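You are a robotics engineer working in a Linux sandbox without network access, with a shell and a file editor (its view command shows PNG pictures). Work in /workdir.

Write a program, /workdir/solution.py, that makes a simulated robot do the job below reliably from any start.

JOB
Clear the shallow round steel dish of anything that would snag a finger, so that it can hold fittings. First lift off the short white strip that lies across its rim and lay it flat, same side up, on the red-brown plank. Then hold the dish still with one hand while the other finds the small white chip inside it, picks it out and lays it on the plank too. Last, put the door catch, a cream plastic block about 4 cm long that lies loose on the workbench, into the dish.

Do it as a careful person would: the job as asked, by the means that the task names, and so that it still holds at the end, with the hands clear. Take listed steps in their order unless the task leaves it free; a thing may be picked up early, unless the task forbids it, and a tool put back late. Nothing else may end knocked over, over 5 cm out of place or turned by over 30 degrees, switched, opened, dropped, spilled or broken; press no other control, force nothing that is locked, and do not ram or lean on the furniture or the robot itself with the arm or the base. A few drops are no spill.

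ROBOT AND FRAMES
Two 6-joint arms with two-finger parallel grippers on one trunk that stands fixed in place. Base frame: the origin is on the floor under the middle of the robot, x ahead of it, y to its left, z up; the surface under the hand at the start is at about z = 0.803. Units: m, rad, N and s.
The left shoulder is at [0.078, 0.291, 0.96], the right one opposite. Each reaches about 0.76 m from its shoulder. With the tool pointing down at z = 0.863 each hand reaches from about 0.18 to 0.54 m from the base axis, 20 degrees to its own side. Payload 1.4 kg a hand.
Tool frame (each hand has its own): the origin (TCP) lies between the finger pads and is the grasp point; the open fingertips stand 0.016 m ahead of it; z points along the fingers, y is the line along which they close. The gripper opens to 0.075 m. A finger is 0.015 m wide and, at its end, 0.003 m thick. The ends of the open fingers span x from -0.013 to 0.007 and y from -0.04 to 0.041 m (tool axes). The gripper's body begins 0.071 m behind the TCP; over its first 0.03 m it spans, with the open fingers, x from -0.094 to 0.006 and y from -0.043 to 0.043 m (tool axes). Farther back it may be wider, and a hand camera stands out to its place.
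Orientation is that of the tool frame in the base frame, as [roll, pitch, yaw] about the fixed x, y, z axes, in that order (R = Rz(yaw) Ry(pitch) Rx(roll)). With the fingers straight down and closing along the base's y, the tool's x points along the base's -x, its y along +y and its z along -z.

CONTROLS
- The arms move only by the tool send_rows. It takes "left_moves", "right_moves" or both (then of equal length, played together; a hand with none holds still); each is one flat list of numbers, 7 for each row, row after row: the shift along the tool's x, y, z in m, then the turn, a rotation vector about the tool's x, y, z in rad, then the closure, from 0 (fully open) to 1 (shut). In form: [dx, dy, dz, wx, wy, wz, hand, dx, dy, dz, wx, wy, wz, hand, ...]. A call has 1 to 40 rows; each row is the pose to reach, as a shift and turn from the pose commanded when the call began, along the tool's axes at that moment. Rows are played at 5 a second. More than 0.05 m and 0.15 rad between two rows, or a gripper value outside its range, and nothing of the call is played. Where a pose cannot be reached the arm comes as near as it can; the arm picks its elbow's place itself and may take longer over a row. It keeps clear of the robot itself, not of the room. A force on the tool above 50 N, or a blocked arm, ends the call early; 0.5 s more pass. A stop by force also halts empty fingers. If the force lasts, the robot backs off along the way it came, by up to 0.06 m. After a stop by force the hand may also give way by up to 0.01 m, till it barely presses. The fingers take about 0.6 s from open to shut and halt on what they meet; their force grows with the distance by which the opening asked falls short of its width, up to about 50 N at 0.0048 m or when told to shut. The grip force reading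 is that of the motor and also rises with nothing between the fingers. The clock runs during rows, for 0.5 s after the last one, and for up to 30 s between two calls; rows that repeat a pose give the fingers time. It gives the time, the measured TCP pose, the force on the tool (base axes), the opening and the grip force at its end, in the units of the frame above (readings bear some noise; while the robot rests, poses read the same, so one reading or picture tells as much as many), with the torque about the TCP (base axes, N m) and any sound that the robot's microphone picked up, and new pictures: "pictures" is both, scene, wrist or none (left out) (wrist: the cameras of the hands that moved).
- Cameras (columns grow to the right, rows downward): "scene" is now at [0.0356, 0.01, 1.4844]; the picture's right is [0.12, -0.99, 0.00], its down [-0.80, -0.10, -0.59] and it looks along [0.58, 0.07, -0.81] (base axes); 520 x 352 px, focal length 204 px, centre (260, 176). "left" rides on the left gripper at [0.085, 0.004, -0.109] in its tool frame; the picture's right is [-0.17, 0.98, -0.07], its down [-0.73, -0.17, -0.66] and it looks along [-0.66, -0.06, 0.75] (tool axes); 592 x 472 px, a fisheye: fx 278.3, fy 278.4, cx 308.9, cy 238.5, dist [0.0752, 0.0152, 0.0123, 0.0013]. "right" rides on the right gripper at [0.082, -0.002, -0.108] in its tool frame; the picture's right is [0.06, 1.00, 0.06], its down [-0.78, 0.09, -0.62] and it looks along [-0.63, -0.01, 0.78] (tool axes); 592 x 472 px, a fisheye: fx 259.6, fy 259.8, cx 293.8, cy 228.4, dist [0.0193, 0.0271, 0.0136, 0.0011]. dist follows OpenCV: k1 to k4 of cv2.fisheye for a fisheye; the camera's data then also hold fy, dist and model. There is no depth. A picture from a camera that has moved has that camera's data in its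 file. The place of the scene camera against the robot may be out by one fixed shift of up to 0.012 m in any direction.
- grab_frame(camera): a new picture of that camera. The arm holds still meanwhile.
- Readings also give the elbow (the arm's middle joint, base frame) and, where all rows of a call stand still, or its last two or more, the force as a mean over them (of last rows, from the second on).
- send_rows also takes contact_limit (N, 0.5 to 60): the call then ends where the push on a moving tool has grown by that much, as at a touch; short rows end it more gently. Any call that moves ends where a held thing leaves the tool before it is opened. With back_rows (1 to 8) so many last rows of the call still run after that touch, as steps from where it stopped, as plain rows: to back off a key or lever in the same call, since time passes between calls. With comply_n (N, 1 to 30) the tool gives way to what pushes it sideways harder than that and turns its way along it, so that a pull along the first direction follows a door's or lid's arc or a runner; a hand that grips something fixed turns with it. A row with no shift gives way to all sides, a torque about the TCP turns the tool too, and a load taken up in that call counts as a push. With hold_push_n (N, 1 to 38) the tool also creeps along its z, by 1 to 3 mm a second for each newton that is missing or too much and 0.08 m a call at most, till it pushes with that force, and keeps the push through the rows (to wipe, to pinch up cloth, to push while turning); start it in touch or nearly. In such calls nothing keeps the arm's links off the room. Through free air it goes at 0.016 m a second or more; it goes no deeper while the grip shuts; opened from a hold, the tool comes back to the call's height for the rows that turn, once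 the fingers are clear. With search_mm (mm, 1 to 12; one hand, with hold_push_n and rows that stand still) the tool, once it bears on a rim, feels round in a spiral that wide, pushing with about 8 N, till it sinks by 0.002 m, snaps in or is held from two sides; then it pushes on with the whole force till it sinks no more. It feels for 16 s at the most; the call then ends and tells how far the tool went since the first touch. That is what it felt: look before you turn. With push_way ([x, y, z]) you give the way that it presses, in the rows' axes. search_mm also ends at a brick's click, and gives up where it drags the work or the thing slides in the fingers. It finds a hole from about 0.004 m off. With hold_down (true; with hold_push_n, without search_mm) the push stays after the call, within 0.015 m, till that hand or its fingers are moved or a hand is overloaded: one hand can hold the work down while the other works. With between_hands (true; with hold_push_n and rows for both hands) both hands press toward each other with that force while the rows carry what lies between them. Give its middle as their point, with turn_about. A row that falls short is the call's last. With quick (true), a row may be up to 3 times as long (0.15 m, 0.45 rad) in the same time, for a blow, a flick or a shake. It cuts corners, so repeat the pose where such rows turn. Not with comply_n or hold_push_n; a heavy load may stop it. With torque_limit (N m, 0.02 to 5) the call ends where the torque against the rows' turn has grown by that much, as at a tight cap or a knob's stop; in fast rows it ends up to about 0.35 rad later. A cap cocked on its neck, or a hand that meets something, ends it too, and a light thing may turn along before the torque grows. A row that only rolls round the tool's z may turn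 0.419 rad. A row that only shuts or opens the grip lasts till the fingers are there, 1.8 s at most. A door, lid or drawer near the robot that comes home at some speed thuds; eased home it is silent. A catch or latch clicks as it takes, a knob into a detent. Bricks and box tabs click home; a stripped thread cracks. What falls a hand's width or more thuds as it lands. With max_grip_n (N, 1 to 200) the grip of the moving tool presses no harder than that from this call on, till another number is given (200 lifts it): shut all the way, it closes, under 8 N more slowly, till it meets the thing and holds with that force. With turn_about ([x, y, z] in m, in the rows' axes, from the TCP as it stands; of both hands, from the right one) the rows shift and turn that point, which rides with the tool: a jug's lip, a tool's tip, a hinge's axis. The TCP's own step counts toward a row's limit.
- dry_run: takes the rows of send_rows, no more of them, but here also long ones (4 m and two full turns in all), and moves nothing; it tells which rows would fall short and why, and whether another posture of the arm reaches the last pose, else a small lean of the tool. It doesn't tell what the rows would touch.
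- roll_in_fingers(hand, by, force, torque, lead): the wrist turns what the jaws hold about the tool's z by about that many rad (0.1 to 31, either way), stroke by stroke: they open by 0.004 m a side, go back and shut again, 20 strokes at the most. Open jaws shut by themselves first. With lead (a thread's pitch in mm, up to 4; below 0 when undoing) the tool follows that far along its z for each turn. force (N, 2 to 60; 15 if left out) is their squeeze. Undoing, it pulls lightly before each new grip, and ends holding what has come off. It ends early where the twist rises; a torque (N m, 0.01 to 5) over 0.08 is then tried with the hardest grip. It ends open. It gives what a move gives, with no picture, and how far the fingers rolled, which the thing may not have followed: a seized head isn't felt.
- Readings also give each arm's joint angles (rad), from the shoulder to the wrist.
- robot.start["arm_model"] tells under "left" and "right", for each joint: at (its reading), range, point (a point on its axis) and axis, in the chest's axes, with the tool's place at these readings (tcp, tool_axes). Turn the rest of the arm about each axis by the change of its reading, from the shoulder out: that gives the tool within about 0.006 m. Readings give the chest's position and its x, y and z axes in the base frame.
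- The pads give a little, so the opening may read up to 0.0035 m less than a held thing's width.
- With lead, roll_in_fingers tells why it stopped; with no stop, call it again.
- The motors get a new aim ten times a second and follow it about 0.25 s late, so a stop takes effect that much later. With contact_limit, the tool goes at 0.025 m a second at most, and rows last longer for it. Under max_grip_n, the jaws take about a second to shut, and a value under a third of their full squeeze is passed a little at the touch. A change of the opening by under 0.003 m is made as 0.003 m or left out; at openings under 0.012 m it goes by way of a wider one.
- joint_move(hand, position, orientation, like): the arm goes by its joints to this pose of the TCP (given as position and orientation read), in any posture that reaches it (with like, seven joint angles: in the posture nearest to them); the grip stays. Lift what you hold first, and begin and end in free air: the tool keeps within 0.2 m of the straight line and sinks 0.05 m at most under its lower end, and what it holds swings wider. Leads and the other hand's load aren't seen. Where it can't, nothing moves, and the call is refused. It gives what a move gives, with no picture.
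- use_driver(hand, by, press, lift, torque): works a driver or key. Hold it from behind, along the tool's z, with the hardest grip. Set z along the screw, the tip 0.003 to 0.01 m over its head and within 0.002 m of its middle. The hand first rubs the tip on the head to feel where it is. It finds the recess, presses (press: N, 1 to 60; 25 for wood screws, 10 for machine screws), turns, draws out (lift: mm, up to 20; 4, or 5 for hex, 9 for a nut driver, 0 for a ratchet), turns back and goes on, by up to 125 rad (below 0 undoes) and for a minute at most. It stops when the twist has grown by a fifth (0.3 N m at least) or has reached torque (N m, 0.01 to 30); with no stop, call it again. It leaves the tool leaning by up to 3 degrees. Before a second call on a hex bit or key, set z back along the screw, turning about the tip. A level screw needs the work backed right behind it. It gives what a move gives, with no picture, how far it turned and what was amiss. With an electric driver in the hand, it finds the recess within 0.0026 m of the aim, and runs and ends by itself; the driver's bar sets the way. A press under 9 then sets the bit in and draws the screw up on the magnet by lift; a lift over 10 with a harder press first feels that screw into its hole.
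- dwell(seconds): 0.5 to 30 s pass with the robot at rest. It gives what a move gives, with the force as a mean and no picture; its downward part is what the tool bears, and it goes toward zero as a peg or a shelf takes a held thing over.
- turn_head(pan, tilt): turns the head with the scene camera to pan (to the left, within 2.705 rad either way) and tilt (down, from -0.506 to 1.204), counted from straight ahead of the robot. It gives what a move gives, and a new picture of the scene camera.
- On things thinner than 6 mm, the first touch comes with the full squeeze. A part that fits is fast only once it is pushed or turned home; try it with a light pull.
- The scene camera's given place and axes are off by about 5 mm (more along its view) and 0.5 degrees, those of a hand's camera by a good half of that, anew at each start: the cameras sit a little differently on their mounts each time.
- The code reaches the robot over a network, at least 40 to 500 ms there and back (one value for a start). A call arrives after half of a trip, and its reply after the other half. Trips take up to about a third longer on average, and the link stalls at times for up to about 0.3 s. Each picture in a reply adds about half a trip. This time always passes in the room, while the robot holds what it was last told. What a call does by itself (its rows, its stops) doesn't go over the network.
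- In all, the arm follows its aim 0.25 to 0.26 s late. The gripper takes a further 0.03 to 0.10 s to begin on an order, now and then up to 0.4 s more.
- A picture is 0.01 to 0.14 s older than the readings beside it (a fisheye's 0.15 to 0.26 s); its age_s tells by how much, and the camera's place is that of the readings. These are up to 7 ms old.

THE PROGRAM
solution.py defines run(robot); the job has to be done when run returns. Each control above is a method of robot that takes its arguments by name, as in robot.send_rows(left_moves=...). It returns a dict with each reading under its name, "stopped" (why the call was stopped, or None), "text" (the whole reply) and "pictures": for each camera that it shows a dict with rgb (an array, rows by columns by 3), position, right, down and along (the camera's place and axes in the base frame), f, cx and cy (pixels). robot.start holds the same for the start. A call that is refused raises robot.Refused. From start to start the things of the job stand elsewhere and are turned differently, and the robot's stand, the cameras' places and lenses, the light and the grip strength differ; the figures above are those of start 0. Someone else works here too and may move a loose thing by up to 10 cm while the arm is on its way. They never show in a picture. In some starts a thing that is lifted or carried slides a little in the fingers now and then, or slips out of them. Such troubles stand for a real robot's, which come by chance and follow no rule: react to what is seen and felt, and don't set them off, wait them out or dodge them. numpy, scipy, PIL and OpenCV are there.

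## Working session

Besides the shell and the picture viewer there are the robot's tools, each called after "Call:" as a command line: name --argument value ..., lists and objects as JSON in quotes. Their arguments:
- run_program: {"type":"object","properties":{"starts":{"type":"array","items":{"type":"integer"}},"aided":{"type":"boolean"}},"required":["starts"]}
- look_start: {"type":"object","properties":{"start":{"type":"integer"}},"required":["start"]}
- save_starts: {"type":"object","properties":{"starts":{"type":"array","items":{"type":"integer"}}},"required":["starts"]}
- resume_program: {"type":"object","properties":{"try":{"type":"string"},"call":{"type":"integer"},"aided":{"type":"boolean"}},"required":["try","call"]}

Start 0 reads:
time_s: 0.0
left_position: [0.2923, 0.1592, 1.031]
left_orientation: [-3.133, 0.0, 3.14]
left_ft_force: [0.7, -0.7, -0.1]
left_wrist_torque: [-0.05, 0.03, -0.03]
left_grip_width: 0.0749
left_grasp_force: 0.1
left_joint angles: [0.466, 0.161, 0.0, 1.449, 1.527, 1.562, 0.464]
left_elbow: [0.1148, 0.2723, 1.2211]
right_position: [0.3976, -0.301, 0.8846]
right_orientation: [3.135, 0.003, 3.141]
right_ft_force: [0.4, -0.7, 0.9]
right_wrist_torque: [0.02, 0.01, 0.02]
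right_grip_width: 0.0749
right_grasp_force: 0.0
right_joint angles: [-0.005, 0.466, 0.0, 1.63, 1.042, 1.564, -0.005]
right_elbow: [0.1988, -0.3011, 1.1959]
chest position: [0.0001, -0.0001, 0.9598]
chest axes: [[1.0, 0.0, 0.0], [0.0, 1.0, 0.0], [0.0, 0.0, 1.0]]
head pan, tilt: [0.122, 0.942]
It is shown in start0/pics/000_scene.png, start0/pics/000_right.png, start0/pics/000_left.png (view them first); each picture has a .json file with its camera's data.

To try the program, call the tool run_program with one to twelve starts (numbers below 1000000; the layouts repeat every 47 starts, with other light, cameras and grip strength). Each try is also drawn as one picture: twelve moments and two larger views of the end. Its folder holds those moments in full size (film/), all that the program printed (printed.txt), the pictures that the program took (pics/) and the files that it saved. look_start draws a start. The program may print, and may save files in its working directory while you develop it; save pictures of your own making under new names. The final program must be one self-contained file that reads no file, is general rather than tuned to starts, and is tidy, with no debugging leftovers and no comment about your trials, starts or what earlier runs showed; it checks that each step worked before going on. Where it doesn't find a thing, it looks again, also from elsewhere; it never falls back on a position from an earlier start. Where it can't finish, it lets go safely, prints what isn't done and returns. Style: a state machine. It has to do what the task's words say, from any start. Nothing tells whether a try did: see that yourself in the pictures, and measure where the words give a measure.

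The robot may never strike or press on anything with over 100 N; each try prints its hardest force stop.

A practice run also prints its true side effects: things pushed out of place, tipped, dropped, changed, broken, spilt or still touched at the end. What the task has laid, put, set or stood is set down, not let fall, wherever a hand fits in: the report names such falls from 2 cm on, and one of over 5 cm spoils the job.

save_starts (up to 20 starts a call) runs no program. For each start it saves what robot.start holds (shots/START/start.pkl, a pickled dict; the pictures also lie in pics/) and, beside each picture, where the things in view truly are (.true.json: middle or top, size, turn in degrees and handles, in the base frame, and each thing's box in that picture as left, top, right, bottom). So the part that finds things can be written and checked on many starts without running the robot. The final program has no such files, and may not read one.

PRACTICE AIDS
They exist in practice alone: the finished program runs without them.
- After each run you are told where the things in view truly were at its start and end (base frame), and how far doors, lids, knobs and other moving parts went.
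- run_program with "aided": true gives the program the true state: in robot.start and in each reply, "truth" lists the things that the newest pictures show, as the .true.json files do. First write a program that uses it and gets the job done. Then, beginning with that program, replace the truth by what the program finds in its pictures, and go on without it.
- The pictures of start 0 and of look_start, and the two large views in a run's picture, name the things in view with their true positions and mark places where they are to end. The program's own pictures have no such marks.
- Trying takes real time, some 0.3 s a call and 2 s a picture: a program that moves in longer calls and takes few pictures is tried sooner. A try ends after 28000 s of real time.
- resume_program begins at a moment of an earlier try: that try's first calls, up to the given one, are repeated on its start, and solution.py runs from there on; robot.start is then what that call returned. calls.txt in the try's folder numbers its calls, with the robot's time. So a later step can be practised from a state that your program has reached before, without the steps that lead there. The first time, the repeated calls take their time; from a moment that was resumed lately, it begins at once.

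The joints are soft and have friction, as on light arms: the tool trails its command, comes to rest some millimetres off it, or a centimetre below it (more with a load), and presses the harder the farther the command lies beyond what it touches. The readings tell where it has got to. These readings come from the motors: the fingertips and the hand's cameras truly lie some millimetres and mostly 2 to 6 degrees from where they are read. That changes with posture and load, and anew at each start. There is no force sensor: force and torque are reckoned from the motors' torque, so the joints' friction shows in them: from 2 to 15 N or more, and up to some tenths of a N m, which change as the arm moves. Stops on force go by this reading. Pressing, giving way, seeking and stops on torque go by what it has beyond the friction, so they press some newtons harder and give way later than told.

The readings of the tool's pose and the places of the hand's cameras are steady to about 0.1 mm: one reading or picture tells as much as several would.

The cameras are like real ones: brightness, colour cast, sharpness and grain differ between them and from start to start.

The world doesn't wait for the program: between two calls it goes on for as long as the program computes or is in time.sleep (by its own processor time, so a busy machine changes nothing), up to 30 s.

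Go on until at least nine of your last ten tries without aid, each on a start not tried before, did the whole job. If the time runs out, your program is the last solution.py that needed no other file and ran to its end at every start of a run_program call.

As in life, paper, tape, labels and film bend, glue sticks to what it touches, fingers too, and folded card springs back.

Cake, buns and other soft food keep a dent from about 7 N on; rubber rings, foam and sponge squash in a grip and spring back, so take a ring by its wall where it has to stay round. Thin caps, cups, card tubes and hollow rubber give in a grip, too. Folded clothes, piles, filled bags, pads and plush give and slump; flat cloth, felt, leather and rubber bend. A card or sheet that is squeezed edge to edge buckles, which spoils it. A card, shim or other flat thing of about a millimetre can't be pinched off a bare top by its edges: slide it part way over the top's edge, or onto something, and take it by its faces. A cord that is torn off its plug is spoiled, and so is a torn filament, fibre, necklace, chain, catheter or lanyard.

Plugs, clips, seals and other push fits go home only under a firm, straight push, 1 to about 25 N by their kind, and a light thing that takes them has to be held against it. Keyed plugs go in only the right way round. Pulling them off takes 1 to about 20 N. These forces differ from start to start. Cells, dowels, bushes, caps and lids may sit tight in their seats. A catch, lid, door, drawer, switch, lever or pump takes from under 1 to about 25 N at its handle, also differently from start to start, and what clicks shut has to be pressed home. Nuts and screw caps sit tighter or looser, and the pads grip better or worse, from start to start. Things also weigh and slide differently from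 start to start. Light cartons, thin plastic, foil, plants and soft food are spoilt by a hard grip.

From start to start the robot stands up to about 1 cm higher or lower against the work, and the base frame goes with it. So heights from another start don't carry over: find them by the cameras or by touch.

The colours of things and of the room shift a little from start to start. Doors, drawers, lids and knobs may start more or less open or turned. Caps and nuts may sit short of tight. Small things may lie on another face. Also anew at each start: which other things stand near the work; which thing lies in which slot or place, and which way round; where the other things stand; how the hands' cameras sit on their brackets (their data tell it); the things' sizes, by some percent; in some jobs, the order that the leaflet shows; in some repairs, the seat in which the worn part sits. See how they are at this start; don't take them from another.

```bash
cd /workdir && ls -laR . | head -50 && cat start0/pics/*.json && nproc && free -g && python3 -c "import cv2, scipy, numpy; print(cv2.__version__, scipy.__version__, numpy.__version__)"; pip list 2>/dev/null
```

```text
.:
total 16
drwxr-xr-x  4 agent agent 4096 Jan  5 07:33 .
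drwxr-xr-x 22 root  root  4096 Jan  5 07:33 ..
drwxr-xr-x  2 agent agent 4096 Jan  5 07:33 pics
drwxr-xr-x  3 agent agent 4096 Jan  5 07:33 start0

./pics:
total 8
drwxr-xr-x 2 agent agent 4096 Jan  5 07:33 .
drwxr-xr-x 4 agent agent 4096 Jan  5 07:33 ..

./start0:
total 12
drwxr-xr-x 3 agent agent 4096 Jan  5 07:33 .
drwxr-xr-x 4 agent agent 4096 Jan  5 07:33 ..
drwxr-xr-x 2 agent agent 4096 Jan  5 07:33 pics

./start0/pics:
total 1016
drwxr-xr-x 2 agent agent   4096 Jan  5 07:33 .
drwxr-xr-x 3 agent agent   4096 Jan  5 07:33 ..
-rw-r--r-- 1 agent agent    273 Jan  1  1970 000_left.json
-rw-r--r-- 1 agent agent 361747 Jan  1  1970 000_left.png
-rw-r--r-- 1 agent agent    275 Jan  1  1970 000_right.json
-rw-r--r-- 1 agent agent 341936 Jan  1  1970 000_right.png
-rw-r--r-- 1 agent agent    194 Jan  1  1970 000_scene.json
-rw-r--r-- 1 agent agent 309101 Jan  1  1970 000_scene.png
{"position": [0.2065, 0.1633, 1.1401], "right": [0.1696, 0.9834, 0.0649], "down": [0.733, -0.1698, 0.6588], "along": [0.6588, -0.0642, -0.7496], "f": 278.3, "cx": 308.9, "cy": 238.5, "fy": 278.4, "dist": [0.0752, 0.0152, 0.0123, 0.0013], "model": "fisheye", "age_s": 0.178}{"position": [0.316, -0.3038, 0.9907], "right": [-0.0631, 0.9964, -0.0562], "down": [0.7733, 0.0844, 0.6284], "along": [0.6309, -0.0037, -0.7759], "f": 259.6, "cx": 293.8, "cy": 228.4, "fy": 259.8, "dist": [0.0193, 0.0271, 0.0136, 0.0011], "model": "fisheye", "age_s": 0.151}{"position": [0.0356, 0.01, 1.4844], "right": [0.1215, -0.9926, 0.0], "down": [-0.8029, -0.0983, -0.588], "along": [0.5836, 0.0715, -0.8089], "f": 203.7, "cx": 260.0, "cy": 176.0, "age_s": 0.04}2
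               total        used        free      shared  buff/cache   available
Mem:               3           0           3           0           0           3
Swap:              0           0           0
4.12.0 1.16.1 2.3.5
```

View /workdir/start0/pics/000_scene.png

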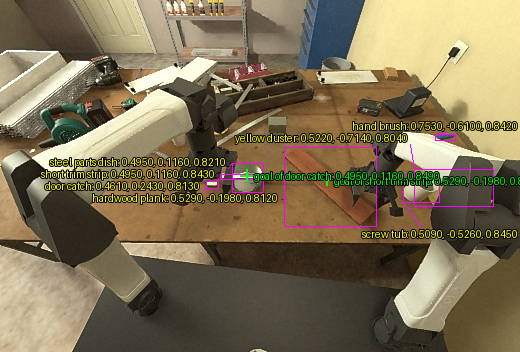

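View /workdir/start0/pics/000_right.png

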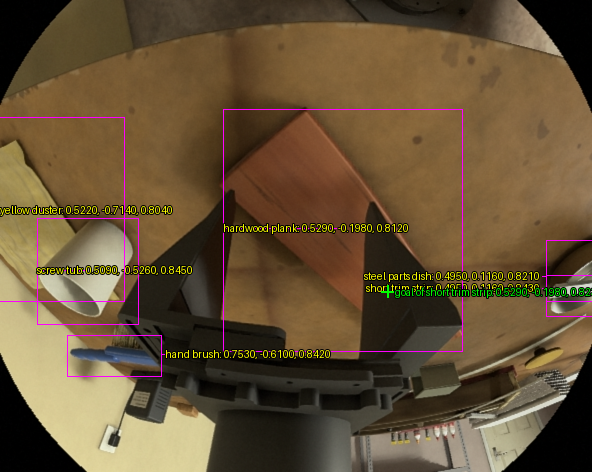

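View /workdir/start0/pics/000_left.png

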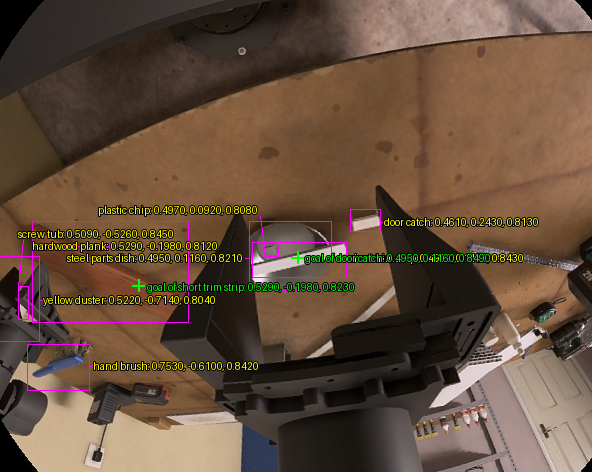

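Call:
save_starts --starts '[0,1,2,3,4,5,6,7,8,9,10,11,12,13,14,15,16,17,18,19]'

```text
shots/0: start.pkl, pics/000_scene.true.json, pics/000_right.true.json, pics/000_left.true.json
shots/1: start.pkl, pics/000_scene.true.json, pics/000_right.true.json, pics/000_left.true.json
shots/2: start.pkl, pics/000_scene.true.json, pics/000_right.true.json, pics/000_left.true.json
shots/3: start.pkl, pics/000_scene.true.json, pics/000_right.true.json, pics/000_left.true.json
shots/4: start.pkl, pics/000_scene.true.json, pics/000_right.true.json, pics/000_left.true.json
shots/5: start.pkl, pics/000_scene.true.json, pics/000_right.true.json, pics/000_left.true.json
shots/6: start.pkl, pics/000_scene.true.json, pics/000_right.true.json, pics/000_left.true.json
shots/7: start.pkl, pics/000_scene.true.json, pics/000_right.true.json, pics/000_left.true.json
shots/8: start.pkl, pics/000_scene.true.json, pics/000_right.true.json, pics/000_left.true.json
shots/9: start.pkl, pics/000_scene.true.json, pics/000_right.true.json, pics/000_left.true.json
shots/10: start.pkl, pics/000_scene.true.json, pics/000_right.true.json, pics/000_left.true.json
shots/11: start.pkl, pics/000_scene.true.json, pics/000_right.true.json, pics/000_left.true.json
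shots/12: start.pkl, pics/000_scene.true.json, pics/000_right.true.json, pics/000_left.true.json
shots/13: start.pkl, pics/000_scene.true.json, pics/000_right.true.json, pics/000_left.true.json
shots/14: start.pkl, pics/000_scene.true.json, pics/000_right.true.json, pics/000_left.true.json
shots/15: start.pkl, pics/000_scene.true.json, pics/000_right.true.json, pics/000_left.true.json
shots/16: start.pkl, pics/000_scene.true.json, pics/000_right.true.json, pics/000_left.true.json
shots/17: start.pkl, pics/000_scene.true.json, pics/000_right.true.json, pics/000_left.true.json
shots/18: start.pkl, pics/000_scene.true.json, pics/000_right.true.json, pics/000_left.true.json
shots/19: start.pkl, pics/000_scene.true.json, pics/000_right.true.json, pics/000_left.true.json
```

```bash
cd /workdir && ls shots/0/pics && cat shots/0/pics/000_scene.true.json; echo; cat shots/0/pics/000_left.true.json; echo; python3 -c "
import pickle
d=pickle.load(open('shots/0/start.pkl','rb'))
for k,v in d.items():
    if k!='pictures': print(k,':',v)
for k,v in d['pictures'].items(): print(k,{a:(b if a!='rgb' else b.shape) for a,b in v.items()})
"; python3 -V; python3 -c "import matplotlib; print('mpl')"; python3 -c "import sklearn"; python3 -c "import torch"; which gcc g++
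```

```text
000_left.json
000_left.png
000_left.true.json
000_right.json
000_right.png
000_right.true.json
000_scene.json
000_scene.png
000_scene.true.json
{"time_s": 0.0, "things": [{"name": "short trim strip", "centre": [0.495, 0.116, 0.843], "size": [0.181, 0.021, 0.006], "yaw": 96.0, "tilt": 0, "foot_top_z": [0.84, 0.846], "box": [221, 174, 269, 179]}, {"name": "hardwood plank", "centre": [0.529, -0.198, 0.812], "size": [0.394, 0.089, 0.017], "yaw": 44.0, "tilt": 0, "foot_top_z": [0.803, 0.82], "box": [284, 147, 376, 226]}, {"name": "steel parts dish", "centre": [0.495, 0.116, 0.821], "size": [0.138, 0.134, 0.037], "yaw": 96.0, "tilt": 0, "foot_top_z": [0.803, 0.84], "box": [232, 163, 263, 192]}, {"name": "plastic chip", "centre": [0.497, 0.092, 0.808], "size": [0.018, 0.018, 0.003], "yaw": 96.0, "tilt": 0, "foot_top_z": [0.807, 0.81]}, {"name": "door catch", "centre": [0.461, 0.243, 0.813], "size": [0.021, 0.042, 0.021], "yaw": -176.0, "tilt": 0, "foot_top_z": [0.803, 0.824], "box": [206, 181, 218, 188]}, {"name": "screw tub", "centre": [0.509, -0.526, 0.845], "size": [0.076, 0.074, 0.085], "yaw": 56.0, "tilt": 0, "foot_top_z": [0.803, 0.888], "box": [403, 174, 439, 202]}, {"name": "yellow duster", "centre": [0.522, -0.714, 0.804], "corners": [[0.375, -0.608, 0.804], [0.417, -0.864, 0.804], [0.677, -0.825, 0.804], [0.635, -0.569, 0.804]], "top_z": 0.805, "own_corners": [[0.677, -0.825, 0.804], [0.635, -0.569, 0.804], [0.375, -0.608, 0.804], [0.417, -0.864, 0.804]], "lies_open": 1.0, "box": [414, 169, 493, 206]}, {"name": "hand brush", "centre": [0.753, -0.61, 0.842], "size": [0.284, 0.036, 0.078], "yaw": 106.0, "tilt": 0, "foot_top_z": [0.803, 0.88], "handles": [[0.777, -0.692, 0.866]], "box": [435, 134, 455, 140]}]}
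{"time_s": 0.0, "things": [{"name": "short trim strip", "centre": [0.495, 0.116, 0.843], "size": [0.181, 0.021, 0.006], "yaw": 96.0, "tilt": 0, "foot_top_z": [0.84, 0.846], "box": [252, 242, 346, 277]}, {"name": "hardwood plank", "centre": [0.529, -0.198, 0.812], "size": [0.394, 0.089, 0.017], "yaw": 44.0, "tilt": 0, "foot_top_z": [0.803, 0.82], "box": [32, 221, 188, 322]}, {"name": "steel parts dish", "centre": [0.495, 0.116, 0.821], "size": [0.138, 0.134, 0.037], "yaw": 96.0, "tilt": 0, "foot_top_z": [0.803, 0.84], "box": [249, 221, 331, 290]}, {"name": "plastic chip", "centre": [0.497, 0.092, 0.808], "size": [0.018, 0.018, 0.003], "yaw": 96.0, "tilt": 0, "foot_top_z": [0.807, 0.81], "box": [264, 245, 278, 256]}, {"name": "door catch", "centre": [0.461, 0.243, 0.813], "size": [0.021, 0.042, 0.021], "yaw": -176.0, "tilt": 0, "foot_top_z": [0.803, 0.824], "box": [350, 209, 380, 231]}, {"name": "screw tub", "centre": [0.509, -0.526, 0.845], "size": [0.076, 0.074, 0.085], "yaw": 56.0, "tilt": 0, "foot_top_z": [0.803, 0.888], "box": [18, 286, 28, 319]}, {"name": "yellow duster", "centre": [0.522, -0.714, 0.804], "corners": [[0.375, -0.608, 0.804], [0.417, -0.864, 0.804], [0.677, -0.825, 0.804], [0.635, -0.569, 0.804]], "top_z": 0.805, "own_corners": [[0.677, -0.825, 0.804], [0.635, -0.569, 0.804], [0.375, -0.608, 0.804], [0.417, -0.864, 0.804]], "lies_open": 1.0, "box": [-55, 256, 39, 341]}, {"name": "hand brush", "centre": [0.753, -0.61, 0.842], "size": [0.284, 0.036, 0.078], "yaw": 106.0, "tilt": 0, "foot_top_z": [0.803, 0.88], "handles": [[0.777, -0.692, 0.866]], "box": [27, 344, 89, 390]}]}
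stopped : None
text : time_s: 0.0
left_position: [0.2923, 0.1592, 1.031]
left_orientation: [-3.133, 0.0, 3.14]
left_ft_force: [0.7, -0.7, -0.1]
left_wrist_torque: [-0.05, 0.03, -0.03]
left_grip_width: 0.0749
left_grasp_force: 0.1
left_joint angles: [0.466, 0.161, 0.0, 1.449, 1.527, 1.562, 0.464]
left_elbow: [0.1148, 0.2723, 1.2211]
right_position: [0.3976, -0.301, 0.8846]
right_orientation: [3.135, 0.003, 3.141]
right_ft_force: [0.4, -0.7, 0.9]
right_wrist_torque: [0.02, 0.01, 0.02]
right_grip_width: 0.0749
right_grasp_force: 0.0
right_joint angles: [-0.005, 0.466, 0.0, 1.63, 1.042, 1.564, -0.005]
right_elbow: [0.1988, -0.3011, 1.1959]
chest position: [0.0001, -0.0001, 0.9598]
chest axes: [[1.0, 0.0, 0.0], [0.0, 1.0, 0.0], [0.0, 0.0, 1.0]]
head pan, tilt: [0.122, 0.942]
time_s : 0.0
left_position : [0.2923, 0.1592, 1.031]
left_orientation : [-3.133, 0.0, 3.14]
left_ft_force : [0.7, -0.7, -0.1]
left_wrist_torque : [-0.05, 0.03, -0.03]
left_grip_width : 0.0749
left_grasp_force : 0.1
left_joint angles : [0.466, 0.161, 0.0, 1.449, 1.527, 1.562, 0.464]
left_elbow : [0.1148, 0.2723, 1.2211]
right_position : [0.3976, -0.301, 0.8846]
right_orientation : [3.135, 0.003, 3.141]
right_ft_force : [0.4, -0.7, 0.9]
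right_wrist_torque : [0.02, 0.01, 0.02]
right_grip_width : 0.0749
right_grasp_force : 0.0
right_joint angles : [-0.005, 0.466, 0.0, 1.63, 1.042, 1.564, -0.005]
right_elbow : [0.1988, -0.3011, 1.1959]
chest position : [0.0001, -0.0001, 0.9598]
chest axes : [[1.0, 0.0, 0.0], [0.0, 1.0, 0.0], [0.0, 0.0, 1.0]]
head pan, tilt : [0.122, 0.942]
arm_model : {'left': {'at': [0.4667, 0.1597, 0.0, 1.44932, 1.52786, 1.56277, 0.46496], 'range': [[-2.58309, 3.01942], [-1.53589, 2.05949], [0.0, 0.0], [0.03491, 3.05433], [-1.53589, 1.53589], [0.03491, 3.10669], [-2.05949, 2.05949]], 'point': [[0.06, 0.3, -0.0409], [0.0778, 0.291, 0.0], [0.0778, 0.291, 0.0], [0.1154, 0.2721, 0.2606], [0.336, 0.1609, 0.3112], [0.3716, 0.143, 0.2374], [0.3364, 0.1604, 0.2019]], 'axis': [[0.0, 0.0, -1.0], [0.45, 0.893, 0.0], [0.0, 0.0, 0.0], [0.45, 0.893, 0.0], [0.45, 0.893, 0.0], [0.893, -0.45, 0.0047], [-0.0005, 0.0093, 1.0]], 'slides': [False, False, False, False, False, False, False], 'tcp': [0.2924, 0.1593, 0.0709], 'tool_axes': [[-1.0, 0.0018, -0.0005], [0.0018, 1.0, -0.0093], [0.0005, -0.0093, -1.0]]}, 'right': {'at': [-0.00541, 0.46565, 0.0, 1.62996, 1.04196, 1.56416, -0.00506], 'range': [[-2.58309, 3.01942], [-1.53589, 2.05949], [0.0, 0.0], [0.03491, 3.05433], [-1.53589, 1.53589], [0.03491, 3.10669], [-2.05949, 2.05949]], 'point': [[0.06, -0.3, -0.0409], [0.08, -0.3001, 0.0], [0.08, -0.3001, 0.0], [0.1986, -0.3007, 0.2359], [0.4406, -0.302, 0.165], [0.4804, -0.3023, 0.0912], [0.4411, -0.3018, 0.0557]], 'axis': [[0.0, 0.0, 1.0], [0.0054, 1.0, 0.0], [0.0, 0.0, 0.0], [0.0054, 1.0, 0.0], [0.0054, 1.0, 0.0], [-1.0, 0.0054, -0.004], [0.004, 0.0065, -1.0]], 'slides': [False, False, False, False, False, False, False], 'tcp': [0.3976, -0.301, -0.0754], 'tool_axes': [[-1.0, 0.0003, -0.004], [0.0003, 1.0, 0.0065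], [0.004, 0.0065, -1.0]]}}
scene {'position': array([0.0356, 0.01  , 1.4844]), 'right': array([ 0.1215, -0.9926,  0.    ]), 'down': array([-0.8029, -0.0983, -0.588 ]), 'along': array([ 0.5836,  0.0715, -0.8089]), 'f': 203.7, 'cx': 260.0, 'cy': 176.0, 'age_s': 0.04, 'rgb': (352, 520, 3)}
right {'position': array([ 0.316 , -0.3038,  0.9907]), 'right': array([-0.0631,  0.9964, -0.0562]), 'down': array([0.7733, 0.0844, 0.6284]), 'along': array([ 0.6309, -0.0037, -0.7759]), 'f': 259.6, 'cx': 293.8, 'cy': 228.4, 'fy': 259.8, 'dist': array([0.0193, 0.0271, 0.0136, 0.0011]), 'model': 'fisheye', 'age_s': 0.151, 'rgb': (472, 592, 3)}
left {'position': array([0.2065, 0.1633, 1.1401]), 'right': array([0.1696, 0.9834, 0.0649]), 'down': array([ 0.733 , -0.1698,  0.6588]), 'along': array([ 0.6588, -0.0642, -0.7496]), 'f': 278.3, 'cx': 308.9, 'cy': 238.5, 'fy': 278.4, 'dist': array([0.0752, 0.0152, 0.0123, 0.0013]), 'model': 'fisheye', 'age_s': 0.178, 'rgb': (472, 592, 3)}
Python 3.13.15Traceback (most recent call last):
  File "<string>", line 1, in <module>
    import matplotlib; print('mpl')
    ^^^^^^^^^^^^^^^^^
ModuleNotFoundError: No module named 'matplotlib'
Traceback (most recent call last):
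  File "<string>", line 1, in <module>
    import sklearn
ModuleNotFoundError: No module named 'sklearn'
Traceback (most recent call last):
  File "<string>", line 1, in <module>
    import torch
ModuleNotFoundError: No module named 'torch'
which: no gcc in (/usr/local/sbin:/usr/local/bin:/usr/sbin:/usr/bin:/sbin:/bin)
which: no g++ in (/usr/local/sbin:/usr/local/bin:/usr/sbin:/usr/bin:/sbin:/bin)
```

Call:
save_starts --starts '[20,21,22,23,24,25,26,27,28,29,30,31,32,33]'

```text
shots/20: start.pkl, pics/000_scene.true.json, pics/000_right.true.json, pics/000_left.true.json
shots/21: start.pkl, pics/000_scene.true.json, pics/000_right.true.json, pics/000_left.true.json
shots/22: start.pkl, pics/000_scene.true.json, pics/000_right.true.json, pics/000_left.true.json
shots/23: start.pkl, pics/000_scene.true.json, pics/000_right.true.json, pics/000_left.true.json
shots/24: start.pkl, pics/000_scene.true.json, pics/000_right.true.json, pics/000_left.true.json
shots/25: start.pkl, pics/000_scene.true.json, pics/000_right.true.json, pics/000_left.true.json
shots/26: start.pkl, pics/000_scene.true.json, pics/000_right.true.json, pics/000_left.true.json
shots/27: start.pkl, pics/000_scene.true.json, pics/000_right.true.json, pics/000_left.true.json
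shots/28: start.pkl, pics/000_scene.true.json, pics/000_right.true.json, pics/000_left.true.json
shots/29: start.pkl, pics/000_scene.true.json, pics/000_right.true.json, pics/000_left.true.json
shots/30: start.pkl, pics/000_scene.true.json, pics/000_right.true.json, pics/000_left.true.json
shots/31: start.pkl, pics/000_scene.true.json, pics/000_right.true.json, pics/000_left.true.json
shots/32: start.pkl, pics/000_scene.true.json, pics/000_right.true.json, pics/000_left.true.json
shots/33: start.pkl, pics/000_scene.true.json, pics/000_right.true.json, pics/000_left.true.json
```

```bash
cd /workdir && mkdir -p dev view && cat > dev/summ.py <<'E'
import json,pickle,glob,os,sys
import numpy as np
for s in sorted(int(x) for x in os.listdir('shots')):
    T={}
    for c in ['scene','left','right']:
        for t in json.load(open(f'shots/{s}/pics/000_{c}.true.json'))['things']: T[t['name']]=t
    d=pickle.load(open(f'shots/{s}/start.pkl','rb'))
    print('==',s,'L',d['left_position'],np.round(d['left_orientation'],2),'R',d['right_position'],np.round(d['right_orientation'],2),d['head pan, tilt'])
    for n in ['short trim strip','steel parts dish','plastic chip','door catch','hardwood plank']:
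        t=T.pop(n,None)
        if t: print('   ',n[-6:],t['centre'],t['size'],t['yaw'],t['tilt'],t['foot_top_z'])
        else: print('   ',n,'NONE')
    print('    others',[(n,t['centre'][:2]) for n,t in T.items()])
E
python3 dev/summ.py
```

```text
== 0 L [0.2923, 0.1592, 1.031] [-3.13  0.    3.14] R [0.3976, -0.301, 0.8846] [3.14 0.   3.14] [0.122, 0.942]
     strip [0.495, 0.116, 0.843] [0.181, 0.021, 0.006] 96.0 0 [0.84, 0.846]
    s dish [0.495, 0.116, 0.821] [0.138, 0.134, 0.037] 96.0 0 [0.803, 0.84]
    c chip [0.497, 0.092, 0.808] [0.018, 0.018, 0.003] 96.0 0 [0.807, 0.81]
     catch [0.461, 0.243, 0.813] [0.021, 0.042, 0.021] -176.0 0 [0.803, 0.824]
     plank [0.529, -0.198, 0.812] [0.394, 0.089, 0.017] 44.0 0 [0.803, 0.82]
    others [('screw tub', [0.509, -0.526]), ('yellow duster', [0.522, -0.714]), ('hand brush', [0.753, -0.61])]
== 1 L [0.2475, 0.1178, 1.0254] [3.14 0.01 3.14] R [0.2857, -0.1704, 1.0255] [ 3.13 -0.   -3.14] [-0.098, 1.15]
     strip [0.489, -0.009, 0.837] [0.172, 0.02, 0.006] 94.0 0 [0.834, 0.84]
    s dish [0.489, -0.009, 0.817] [0.131, 0.128, 0.035] 94.0 0 [0.799, 0.834]
    c chip [0.491, -0.032, 0.805] [0.019, 0.019, 0.003] 94.0 0 [0.803, 0.806]
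     catch [0.354, 0.211, 0.809] [0.019, 0.038, 0.021] -95.0 0 [0.799, 0.82]
     plank [0.574, -0.303, 0.808] [0.387, 0.091, 0.017] -13.0 0 [0.799, 0.816]
    others []
== 2 L [0.3057, 0.298, 1.0286] [-3.14  0.    3.13] R [0.297, -0.259, 1.0281] [3.13 0.   3.14] [-0.675, 1.169]
     strip [0.422, -0.057, 0.84] [0.172, 0.02, 0.006] 89.0 0 [0.837, 0.843]
    s dish [0.423, -0.057, 0.819] [0.131, 0.127, 0.035] 89.0 0 [0.802, 0.837]
    c chip [0.422, -0.08, 0.807] [0.018, 0.018, 0.003] 89.0 0 [0.806, 0.809]
     catch [0.349, 0.066, 0.812] [0.019, 0.039, 0.021] 28.0 0 [0.802, 0.823]
     plank [0.387, -0.343, 0.811] [0.394, 0.094, 0.019] -71.0 0 [0.802, 0.821]
    others [('bottle cap', [0.665, 0.229]), ('refill bottle', [0.665, 0.229]), ('cordless blower', [0.576, 0.556])]
== 3 L [0.2606, 0.0849, 1.0272] [3.14 0.01 3.14] R [0.2746, -0.1885, 1.0268] [3.13 0.   3.14] [-0.552, 0.881]
     strip [0.458, -0.06, 0.839] [0.17, 0.019, 0.006] 84.0 0 [0.836, 0.841]
    s dish [0.458, -0.06, 0.818] [0.13, 0.126, 0.035] 84.0 0 [0.801, 0.836]
    c chip [0.455, -0.083, 0.806] [0.017, 0.017, 0.003] 84.0 0 [0.805, 0.808]
     catch [0.457, 0.127, 0.813] [0.02, 0.04, 0.024] -32.0 0 [0.801, 0.825]
     plank [0.393, -0.356, 0.81] [0.362, 0.089, 0.017] 96.0 0 [0.801, 0.819]
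    others []
== 4 L [0.2481, 0.1143, 1.0266] [-3.13  0.    3.14] R [0.2472, -0.1188, 1.0261] [-3.14  0.01 -3.14] [-0.194, 1.161]
     strip [0.511, -0.005, 0.838] [0.184, 0.021, 0.006] 96.0 0 [0.835, 0.841]
    s dish [0.511, -0.005, 0.816] [0.14, 0.136, 0.037] 96.0 0 [0.798, 0.835]
    c chip [0.514, -0.03, 0.803] [0.018, 0.018, 0.003] 96.0 0 [0.802, 0.805]
     catch [0.374, 0.253, 0.809] [0.019, 0.038, 0.023] 84.0 0 [0.798, 0.821]
     plank [0.565, -0.296, 0.806] [0.367, 0.088, 0.017] -62.0 0 [0.798, 0.814]
    others []
== 5 L [0.3994, 0.2992, 0.8851] [3.14 0.01 3.13] R [0.3951, -0.2993, 0.8844] [-3.14 -0.01 -3.13] [-0.356, 1.077]
     strip [0.511, 0.03, 0.847] [0.17, 0.019, 0.006] 86.0 0 [0.844, 0.849]
    s dish [0.511, 0.03, 0.826] [0.129, 0.126, 0.035] 86.0 0 [0.809, 0.844]
    c chip [0.509, 0.007, 0.814] [0.017, 0.017, 0.003] 86.0 0 [0.813, 0.816]
     catch [0.441, 0.264, 0.82] [0.02, 0.039, 0.023] -73.0 0 [0.809, 0.832]
     plank [0.404, -0.246, 0.818] [0.382, 0.099, 0.017] 100.0 0 [0.809, 0.826]
    others [('screw tub', [0.435, -0.598]), ('refill bottle', [0.736, 0.307]), ('bottle cap', [0.736, 0.307])]
== 6 L [0.3101, 0.2987, 1.0305] [-3.14  0.02  3.13] R [0.3181, -0.2337, 1.0313] [3.14 0.   3.14] [-0.616, 1.201]
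     strip [0.433, -0.053, 0.843] [0.171, 0.02, 0.006] 88.0 0 [0.84, 0.846]
    s dish [0.433, -0.053, 0.823] [0.13, 0.127, 0.035] 88.0 0 [0.805, 0.84]
    c chip [0.432, -0.076, 0.811] [0.018, 0.018, 0.003] 88.0 0 [0.809, 0.812]
     catch [0.343, 0.132, 0.817] [0.02, 0.04, 0.023] 100.0 0 [0.805, 0.828]
     plank [0.417, -0.356, 0.814] [0.378, 0.095, 0.018] 92.0 0 [0.805, 0.823]
    others [('bottle cap', [0.662, 0.263]), ('refill bottle', [0.662, 0.263]), ('battery release button', [0.666, 0.537]), ('blower trigger', [0.59, 0.637]), ('large battery pack', [0.671, 0.53])]
== 7 L [0.2542, 0.4688, 1.0196] [ 3.13  0.   -3.14] R [0.2535, -0.1048, 1.0207] [-3.13  0.   -3.14] [-0.408, 1.068]
     strip [0.619, 0.057, 0.833] [0.171, 0.019, 0.006] 93.0 0 [0.83, 0.836]
    s dish [0.619, 0.057, 0.813] [0.13, 0.127, 0.035] 93.0 0 [0.795, 0.83]
    c chip [0.62, 0.034, 0.801] [0.018, 0.018, 0.003] 93.0 0 [0.799, 0.802]
     catch [0.476, 0.211, 0.807] [0.02, 0.04, 0.024] 113.0 0 [0.795, 0.819]
     plank [0.533, -0.237, 0.804] [0.357, 0.094, 0.017] -142.0 0 [0.795, 0.812]
    others []
== 8 L [0.299, 0.1489, 1.023] [3.14 0.   3.14] R [0.2613, -0.074, 1.0234] [ 3.13 -0.   -3.14] [-0.442, 0.972]
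     strip [0.49, 0.075, 0.835] [0.173, 0.02, 0.006] 84.0 0 [0.832, 0.837]
    s dish [0.49, 0.075, 0.814] [0.131, 0.128, 0.035] 84.0 0 [0.796, 0.832]
    c chip [0.487, 0.052, 0.802] [0.019, 0.019, 0.003] 84.0 0 [0.8, 0.803]
     catch [0.433, 0.188, 0.808] [0.021, 0.043, 0.024] 54.0 0 [0.796, 0.82]
     plank [0.43, -0.205, 0.805] [0.361, 0.094, 0.018] -61.0 0 [0.797, 0.814]
    others []
== 9 L [0.2618, 0.08, 1.0234] [-3.14  0.01  3.14] R [0.2804, -0.1821, 1.0222] [-3.14  0.   -3.14] [-0.051, 0.998]
     strip [0.483, -0.006, 0.834] [0.171, 0.019, 0.006] 95.0 0 [0.831, 0.837]
    s dish [0.483, -0.006, 0.814] [0.13, 0.127, 0.035] 95.0 0 [0.797, 0.831]
    plastic chip NONE
     catch [0.353, 0.056, 0.807] [0.022, 0.043, 0.021] 42.0 0 [0.797, 0.817]
     plank [0.483, -0.328, 0.805] [0.355, 0.089, 0.017] -7.0 0 [0.797, 0.813]
    others []
== 10 L [0.2919, 0.1635, 1.0214] [3.14 0.   3.14] R [0.2649, -0.0642, 1.021] [-3.14  0.    3.14] [-0.115, 1.03]
     strip [0.478, 0.064, 0.833] [0.175, 0.02, 0.006] 92.0 0 [0.83, 0.836]
    s dish [0.478, 0.064, 0.812] [0.133, 0.13, 0.036] 92.0 0 [0.794, 0.83]
    c chip [0.479, 0.041, 0.8] [0.019, 0.019, 0.003] 92.0 0 [0.798, 0.801]
     catch [0.485, 0.297, 0.805] [0.019, 0.038, 0.021] -139.0 0 [0.794, 0.816]
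     plank [0.402, -0.186, 0.803] [0.373, 0.096, 0.017] -140.0 0 [0.794, 0.812]
    others []
== 11 L [0.3004, 0.1467, 1.0177] [3.14 0.   3.14] R [0.3035, -0.1374, 1.0182] [3.13 0.01 3.14] [-0.173, 1.175]
     strip [0.494, 0.044, 0.829] [0.178, 0.02, 0.006] 92.0 0 [0.826, 0.832]
    s dish [0.494, 0.044, 0.808] [0.136, 0.132, 0.036] 92.0 0 [0.79, 0.826]
    plastic chip NONE
     catch [0.346, 0.148, 0.801] [0.021, 0.043, 0.021] -122.0 0 [0.79, 0.811]
     plank [0.463, -0.256, 0.799] [0.364, 0.089, 0.018] -119.0 0 [0.79, 0.808]
    others []
== 12 L [0.3059, 0.3002, 1.0335] [3.13 0.   3.13] R [0.2926, -0.1644, 1.0347] [ 3.14  0.01 -3.14] [-0.483, 1.098]
     strip [0.485, -0.064, 0.844] [0.175, 0.02, 0.006] 84.0 0 [0.841, 0.846]
    s dish [0.485, -0.064, 0.823] [0.133, 0.129, 0.036] 84.0 0 [0.805, 0.841]
    c chip [0.483, -0.087, 0.81] [0.018, 0.018, 0.003] 84.0 0 [0.809, 0.812]
     catch [0.52, 0.18, 0.817] [0.022, 0.043, 0.023] -41.0 0 [0.805, 0.828]
     plank [0.386, -0.267, 0.814] [0.38, 0.089, 0.017] 179.0 0 [0.805, 0.823]
    others [('bottle cap', [0.724, 0.205])]
== 13 L [0.3965, 0.297, 0.8872] [-3.13 -0.    3.13] R [0.3973, -0.3027, 0.8847] [-3.14  0.    3.14] [-0.105, 0.756]
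     strip [0.563, 0.081, 0.849] [0.18, 0.021, 0.006] 96.0 0 [0.846, 0.852]
    s dish [0.563, 0.081, 0.827] [0.137, 0.133, 0.037] 96.0 0 [0.809, 0.846]
    c chip [0.566, 0.057, 0.815] [0.019, 0.019, 0.003] 96.0 0 [0.813, 0.816]
     catch [0.474, 0.283, 0.821] [0.019, 0.038, 0.023] 132.0 0 [0.809, 0.832]
     plank [0.57, -0.211, 0.818] [0.361, 0.099, 0.017] -62.0 0 [0.809, 0.826]
    others [('screw tub', [0.602, -0.513]), ('refill bottle', [0.742, 0.49]), ('bottle cap', [0.742, 0.49])]
== 14 L [0.2892, 0.1686, 1.0284] [ 3.14  0.   -3.14] R [0.2503, -0.1069, 1.0283] [ 3.14 -0.   -3.14] [0.054, 0.962]
     strip [0.627, 0.058, 0.84] [0.173, 0.02, 0.006] 95.0 0 [0.837, 0.843]
    s dish [0.627, 0.058, 0.82] [0.132, 0.128, 0.035] 95.0 0 [0.802, 0.837]
    c chip [0.629, 0.035, 0.807] [0.017, 0.017, 0.003] 95.0 0 [0.806, 0.808]
     catch [0.496, 0.171, 0.813] [0.019, 0.039, 0.022] -65.0 0 [0.802, 0.824]
     plank [0.562, -0.204, 0.811] [0.362, 0.09, 0.018] 34.0 0 [0.802, 0.82]
    others []
== 15 L [0.3057, 0.3003, 1.0289] [3.14 0.   3.13] R [0.2957, -0.1519, 1.0292] [ 3.13 -0.   -3.14] [-0.145, 1.122]
     strip [0.483, -0.011, 0.841] [0.173, 0.02, 0.006] 89.0 0 [0.838, 0.844]
    s dish [0.483, -0.011, 0.82] [0.132, 0.128, 0.035] 89.0 0 [0.803, 0.838]
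    c chip [0.483, -0.035, 0.808] [0.019, 0.019, 0.003] 89.0 0 [0.806, 0.809]
     catch [0.355, 0.157, 0.814] [0.019, 0.039, 0.022] -180.0 0 [0.803, 0.825]
     plank [0.368, -0.315, 0.811] [0.352, 0.097, 0.017] 52.0 0 [0.803, 0.819]
    others [('bottle cap', [0.702, 0.382]), ('refill bottle', [0.702, 0.382])]
== 16 L [0.255, 0.0996, 1.0291] [-3.14  0.    3.14] R [0.2962, -0.1517, 1.029] [ 3.14  0.   -3.14] [-0.358, 1.08]
     strip [0.475, -0.014, 0.841] [0.18, 0.02, 0.006] 84.0 0 [0.838, 0.843]
    s dish [0.475, -0.014, 0.819] [0.136, 0.133, 0.037] 84.0 0 [0.801, 0.838]
    c chip [0.472, -0.039, 0.806] [0.017, 0.017, 0.003] 84.0 0 [0.805, 0.808]
     catch [0.426, 0.172, 0.811] [0.022, 0.043, 0.02] -19.0 0 [0.801, 0.822]
     plank [0.468, -0.335, 0.81] [0.353, 0.095, 0.017] -68.0 0 [0.801, 0.818]
    others []
== 17 L [0.2904, 0.1633, 1.0297] [-3.13  0.    3.14] R [0.3958, -0.2995, 0.884] [-3.13 -0.   -3.13] [-0.209, 1.112]
     strip [0.576, 0.076, 0.841] [0.174, 0.02, 0.006] 87.0 0 [0.838, 0.844]
    s dish [0.576, 0.076, 0.82] [0.132, 0.129, 0.035] 87.0 0 [0.803, 0.838]
    c chip [0.575, 0.052, 0.808] [0.018, 0.018, 0.003] 87.0 0 [0.806, 0.809]
     catch [0.48, 0.23, 0.814] [0.021, 0.043, 0.023] -157.0 0 [0.803, 0.826]
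     plank [0.467, -0.209, 0.812] [0.377, 0.088, 0.018] -89.0 0 [0.803, 0.821]
    others [('screw tub', [0.463, -0.548])]
== 18 L [0.2478, 0.116, 1.0314] [3.14 0.   3.14] R [0.2542, -0.1029, 1.0314] [ 3.13  0.01 -3.14] [-0.005, 0.815]
     strip [0.473, 0.06, 0.843] [0.177, 0.02, 0.006] 86.0 0 [0.84, 0.846]
    s dish [0.473, 0.06, 0.822] [0.134, 0.131, 0.036] 86.0 0 [0.804, 0.84]
    c chip [0.472, 0.036, 0.81] [0.017, 0.017, 0.003] 86.0 0 [0.808, 0.811]
     catch [0.526, 0.288, 0.815] [0.019, 0.038, 0.021] -45.0 0 [0.804, 0.826]
     plank [0.476, -0.245, 0.814] [0.366, 0.098, 0.019] 90.0 0 [0.804, 0.823]
    others []
== 19 L [0.2504, 0.11, 1.0206] [-3.14  0.01  3.14] R [0.2931, -0.1537, 1.0207] [-3.14 -0.01 -3.14] [-0.258, 1.098]
     strip [0.45, 0.0, 0.832] [0.176, 0.02, 0.006] 89.0 0 [0.83, 0.835]
    s dish [0.45, 0.0, 0.812] [0.134, 0.13, 0.036] 89.0 0 [0.794, 0.83]
    c chip [0.449, -0.024, 0.799] [0.019, 0.019, 0.003] 89.0 0 [0.798, 0.801]
     catch [0.307, 0.177, 0.804] [0.02, 0.039, 0.02] -152.0 0 [0.794, 0.814]
     plank [0.364, -0.299, 0.803] [0.368, 0.089, 0.018] 162.0 0 [0.794, 0.812]
    others []
== 20 L [0.2917, 0.1604, 1.0314] [-3.13  0.    3.14] R [0.3975, -0.3016, 0.8843] [-3.14  0.   -3.14] [-0.398, 0.948]
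     strip [0.633, 0.036, 0.843] [0.182, 0.021, 0.006] 93.0 0 [0.841, 0.846]
    s dish [0.633, 0.036, 0.822] [0.138, 0.135, 0.037] 93.0 0 [0.803, 0.841]
    plastic chip NONE
     catch [0.515, 0.175, 0.815] [0.021, 0.041, 0.024] 157.0 0 [0.803, 0.827]
     plank [0.554, -0.221, 0.813] [0.382, 0.094, 0.018] 147.0 0 [0.803, 0.822]
    others [('screw tub', [0.624, -0.6])]
== 21 L [0.2984, 0.1459, 1.0283] [-3.14 -0.    3.14] R [0.2453, -0.1168, 1.0283] [ 3.14 -0.   -3.14] [-0.187, 0.949]
     strip [0.456, -0.016, 0.84] [0.172, 0.02, 0.006] 93.0 0 [0.837, 0.843]
    s dish [0.456, -0.016, 0.82] [0.131, 0.127, 0.035] 93.0 0 [0.802, 0.837]
    c chip [0.457, -0.039, 0.807] [0.019, 0.019, 0.003] 93.0 0 [0.806, 0.809]
     catch [0.403, 0.219, 0.813] [0.02, 0.039, 0.022] 146.0 0 [0.802, 0.823]
     plank [0.382, -0.241, 0.811] [0.369, 0.098, 0.017] 29.0 0 [0.802, 0.819]
    others []
== 22 L [0.2553, 0.0987, 1.0168] [3.14 0.   3.14] R [0.2992, -0.1421, 1.0168] [-3.14 -0.01 -3.14] [-0.269, 0.958]
     strip [0.636, 0.02, 0.829] [0.171, 0.019, 0.006] 84.0 0 [0.826, 0.832]
    s dish [0.636, 0.02, 0.809] [0.13, 0.127, 0.035] 84.0 0 [0.791, 0.826]
    c chip [0.634, -0.003, 0.796] [0.017, 0.017, 0.003] 84.0 0 [0.795, 0.798]
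     catch [0.5, 0.224, 0.802] [0.02, 0.04, 0.022] -17.0 0 [0.791, 0.814]
     plank [0.529, -0.194, 0.8] [0.379, 0.095, 0.017] -11.0 0 [0.791, 0.808]
    others []
== 23 L [0.3064, 0.2998, 1.0325] [3.14 0.   3.13] R [0.2483, -0.1157, 1.0328] [-3.14  0.01 -3.14] [-0.159, 1.045]
     strip [0.498, 0.001, 0.845] [0.179, 0.02, 0.006] 91.0 0 [0.842, 0.848]
    s dish [0.498, 0.001, 0.824] [0.136, 0.132, 0.036] 91.0 0 [0.806, 0.842]
    c chip [0.499, -0.023, 0.811] [0.017, 0.017, 0.003] 91.0 0 [0.809, 0.812]
     catch [0.503, 0.293, 0.817] [0.022, 0.043, 0.022] -125.0 0 [0.806, 0.828]
     plank [0.474, -0.281, 0.815] [0.361, 0.097, 0.018] -76.0 0 [0.806, 0.824]
    others []
== 24 L [0.3049, 0.2981, 1.0323] [-3.14 -0.    3.13] R [0.2849, -0.1757, 1.0328] [-3.14  0.01 -3.14] [-0.391, 0.997]
     strip [0.45, -0.068, 0.845] [0.174, 0.02, 0.006] 88.0 0 [0.842, 0.848]
    s dish [0.45, -0.068, 0.825] [0.132, 0.129, 0.035] 88.0 0 [0.807, 0.842]
    c chip [0.449, -0.092, 0.812] [0.018, 0.018, 0.003] 88.0 0 [0.811, 0.814]
     catch [0.369, 0.172, 0.818] [0.019, 0.039, 0.022] 127.0 0 [0.807, 0.829]
     plank [0.417, -0.353, 0.816] [0.372, 0.096, 0.017] -120.0 0 [0.807, 0.824]
    others [('bottle cap', [0.694, 0.292]), ('refill bottle', [0.694, 0.292]), ('blower trigger', [0.647, 0.569])]
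== 25 L [0.2995, 0.145, 1.0272] [-3.14 -0.    3.14] R [0.2626, -0.0753, 1.0258] [-3.14  0.01 -3.14] [-0.29, 1.011]
     strip [0.571, 0.041, 0.838] [0.171, 0.02, 0.006] 96.0 0 [0.836, 0.841]
    s dish [0.571, 0.041, 0.818] [0.13, 0.127, 0.035] 96.0 0 [0.801, 0.836]
    c chip [0.573, 0.018, 0.806] [0.019, 0.019, 0.003] 96.0 0 [0.805, 0.808]
     catch [0.401, 0.237, 0.812] [0.02, 0.039, 0.022] 119.0 0 [0.801, 0.823]
     plank [0.532, -0.163, 0.81] [0.354, 0.092, 0.019] -21.0 0 [0.801, 0.819]
    others []
== 26 L [0.2868, 0.1746, 1.0277] [3.14 0.01 3.14] R [0.2619, -0.0795, 1.0269] [ 3.14  0.01 -3.14] [-0.241, 0.902]
     strip [0.493, 0.064, 0.839] [0.172, 0.02, 0.006] 96.0 0 [0.837, 0.842]
    s dish [0.493, 0.064, 0.819] [0.13, 0.127, 0.035] 96.0 0 [0.802, 0.837]
    plastic chip NONE
     catch [0.393, 0.238, 0.813] [0.021, 0.041, 0.023] 101.0 0 [0.802, 0.825]
     plank [0.455, -0.146, 0.81] [0.376, 0.096, 0.017] 143.0 0 [0.802, 0.819]
    others [('bottle cap', [0.633, 0.45])]
== 27 L [0.2647, 0.0633, 1.0222] [-3.13  0.    3.14] R [0.2853, -0.1711, 1.0207] [ 3.14 -0.   -3.14] [-0.333, 0.932]
     strip [0.456, -0.028, 0.833] [0.172, 0.02, 0.006] 85.0 0 [0.83, 0.836]
    s dish [0.456, -0.028, 0.813] [0.131, 0.128, 0.035] 85.0 0 [0.795, 0.83]
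    c chip [0.454, -0.051, 0.8] [0.017, 0.017, 0.003] 85.0 0 [0.799, 0.802]
     catch [0.376, 0.216, 0.805] [0.019, 0.038, 0.021] -179.0 0 [0.795, 0.816]
     plank [0.411, -0.346, 0.804] [0.357, 0.091, 0.017] 60.0 0 [0.795, 0.812]
    others []
== 28 L [0.2599, 0.0857, 1.0218] [3.14 0.   3.14] R [0.254, -0.1005, 1.0214] [-3.14  0.   -3.14] [-0.26, 0.855]
     strip [0.494, 0.024, 0.833] [0.17, 0.019, 0.006] 94.0 0 [0.83, 0.836]
    s dish [0.494, 0.024, 0.813] [0.129, 0.126, 0.035] 94.0 0 [0.796, 0.83]
    c chip [0.495, 0.001, 0.801] [0.017, 0.017, 0.003] 94.0 0 [0.799, 0.802]
     catch [0.372, 0.213, 0.806] [0.021, 0.041, 0.02] -7.0 0 [0.796, 0.816]
     plank [0.543, -0.242, 0.804] [0.39, 0.096, 0.017] 13.0 0 [0.796, 0.812]
    others []
== 29 L [0.2588, 0.0851, 1.0238] [-3.13  0.   -3.14] R [0.254, -0.1013, 1.0228] [-3.14  0.   -3.14] [-0.436, 1.082]
     strip [0.49, 0.025, 0.835] [0.179, 0.02, 0.006] 92.0 0 [0.832, 0.838]
    s dish [0.49, 0.025, 0.813] [0.136, 0.133, 0.037] 92.0 0 [0.795, 0.832]
    c chip [0.49, 0.0, 0.801] [0.018, 0.018, 0.003] 92.0 0 [0.799, 0.802]
     catch [0.337, 0.098, 0.806] [0.02, 0.04, 0.023] 66.0 0 [0.795, 0.818]
     plank [0.42, -0.158, 0.804] [0.351, 0.098, 0.017] 6.0 0 [0.795, 0.812]
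    others []
== 30 L [0.2517, 0.1075, 1.0314] [3.14 0.   3.14] R [0.2417, -0.1248, 1.032] [ 3.14 -0.   -3.14] [-0.333, 1.016]
     strip [0.511, -0.036, 0.844] [0.177, 0.02, 0.006] 93.0 0 [0.841, 0.847]
    s dish [0.511, -0.036, 0.823] [0.135, 0.131, 0.036] 93.0 0 [0.805, 0.841]
    c chip [0.512, -0.06, 0.81] [0.019, 0.019, 0.003] 93.0 0 [0.809, 0.812]
     catch [0.479, 0.197, 0.816] [0.019, 0.037, 0.021] -130.0 0 [0.805, 0.826]
     plank [0.485, -0.228, 0.814] [0.39, 0.098, 0.018] 8.0 0 [0.805, 0.823]
    others []
== 31 L [0.2496, 0.1117, 1.0304] [3.14 0.   3.14] R [0.2569, -0.0892, 1.0292] [ 3.13 -0.    3.14] [-0.419, 0.958]
     strip [0.561, 0.036, 0.842] [0.177, 0.02, 0.006] 85.0 0 [0.839, 0.845]
    s dish [0.561, 0.036, 0.821] [0.134, 0.131, 0.036] 85.0 0 [0.803, 0.839]
    c chip [0.559, 0.012, 0.809] [0.019, 0.019, 0.003] 85.0 0 [0.807, 0.81]
     catch [0.546, 0.235, 0.814] [0.019, 0.038, 0.02] 140.0 0 [0.803, 0.824]
     plank [0.427, -0.256, 0.812] [0.386, 0.091, 0.017] -112.0 0 [0.803, 0.821]
    others []
== 32 L [0.2485, 0.1101, 1.0324] [-3.13 -0.    3.14] R [0.3978, -0.3007, 0.8845] [ 3.14  0.   -3.14] [0.049, 0.881]
     strip [0.439, 0.067, 0.845] [0.184, 0.021, 0.006] 93.0 0 [0.842, 0.848]
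    s dish [0.439, 0.067, 0.823] [0.139, 0.136, 0.037] 93.0 0 [0.804, 0.842]
    c chip [0.441, 0.042, 0.81] [0.019, 0.019, 0.003] 93.0 0 [0.808, 0.812]
     catch [0.382, 0.261, 0.815] [0.021, 0.041, 0.021] -130.0 0 [0.804, 0.826]
     plank [0.37, -0.222, 0.814] [0.364, 0.093, 0.019] 91.0 0 [0.804, 0.823]
    others [('screw tub', [0.498, -0.573]), ('hand brush', [0.663, -0.67])]
== 33 L [0.2936, 0.1582, 1.0242] [-3.14 -0.   -3.14] R [0.254, -0.1023, 1.0241] [-3.14  0.   -3.14] [-0.087, 1.089]
     strip [0.509, 0.064, 0.836] [0.175, 0.02, 0.006] 91.0 0 [0.833, 0.839]
    s dish [0.509, 0.064, 0.815] [0.133, 0.13, 0.036] 91.0 0 [0.797, 0.833]
    c chip [0.509, 0.041, 0.803] [0.017, 0.017, 0.003] 91.0 0 [0.801, 0.804]
     catch [0.378, 0.209, 0.807] [0.021, 0.042, 0.02] 53.0 0 [0.797, 0.818]
     plank [0.482, -0.205, 0.806] [0.356, 0.096, 0.018] -179.0 0 [0.797, 0.815]
    others []
```

```bash
cd /workdir && cat > dev/mont.py <<'E'
import cv2,sys,numpy as np
def montage(ims,cols,scale=1.0):
    ims=[cv2.resize(i,None,fx=scale,fy=scale,interpolation=cv2.INTER_CUBIC if scale>1 else cv2.INTER_AREA) for i in ims]
    h=max(i.shape[0] for i in ims);w=max(i.shape[1] for i in ims)
    rows=(len(ims)+cols-1)//cols
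    out=np.zeros((rows*h,cols*w,3),np.uint8)
    for k,i in enumerate(ims):
        if i.ndim==2: i=cv2.cvtColor(i,cv2.COLOR_GRAY2BGR)
        out[k//cols*h:k//cols*h+i.shape[0],k%cols*w:k%cols*w+i.shape[1]]=i
    return out
if __name__=='__main__':
    out,cols,scale=sys.argv[1],int(sys.argv[2]),float(sys.argv[3])
    ims=[]
    for f in sys.argv[4:]:
        i=cv2.imread(f); cv2.putText(i,f[-32:],(3,12),0,0.4,(0,255,0),1); ims.append(i)
    cv2.imwrite(out,montage(ims,cols,scale))
E
python3 dev/mont.py view/a.png 3 1.2 shots/{1,2,5,7,12,13,19,22,26}/pics/000_scene.png
python3 dev/mont.py view/b.png 2 1.5 shots/{2,5}/pics/000_{left,right}.png
```

```text
(no output)
```

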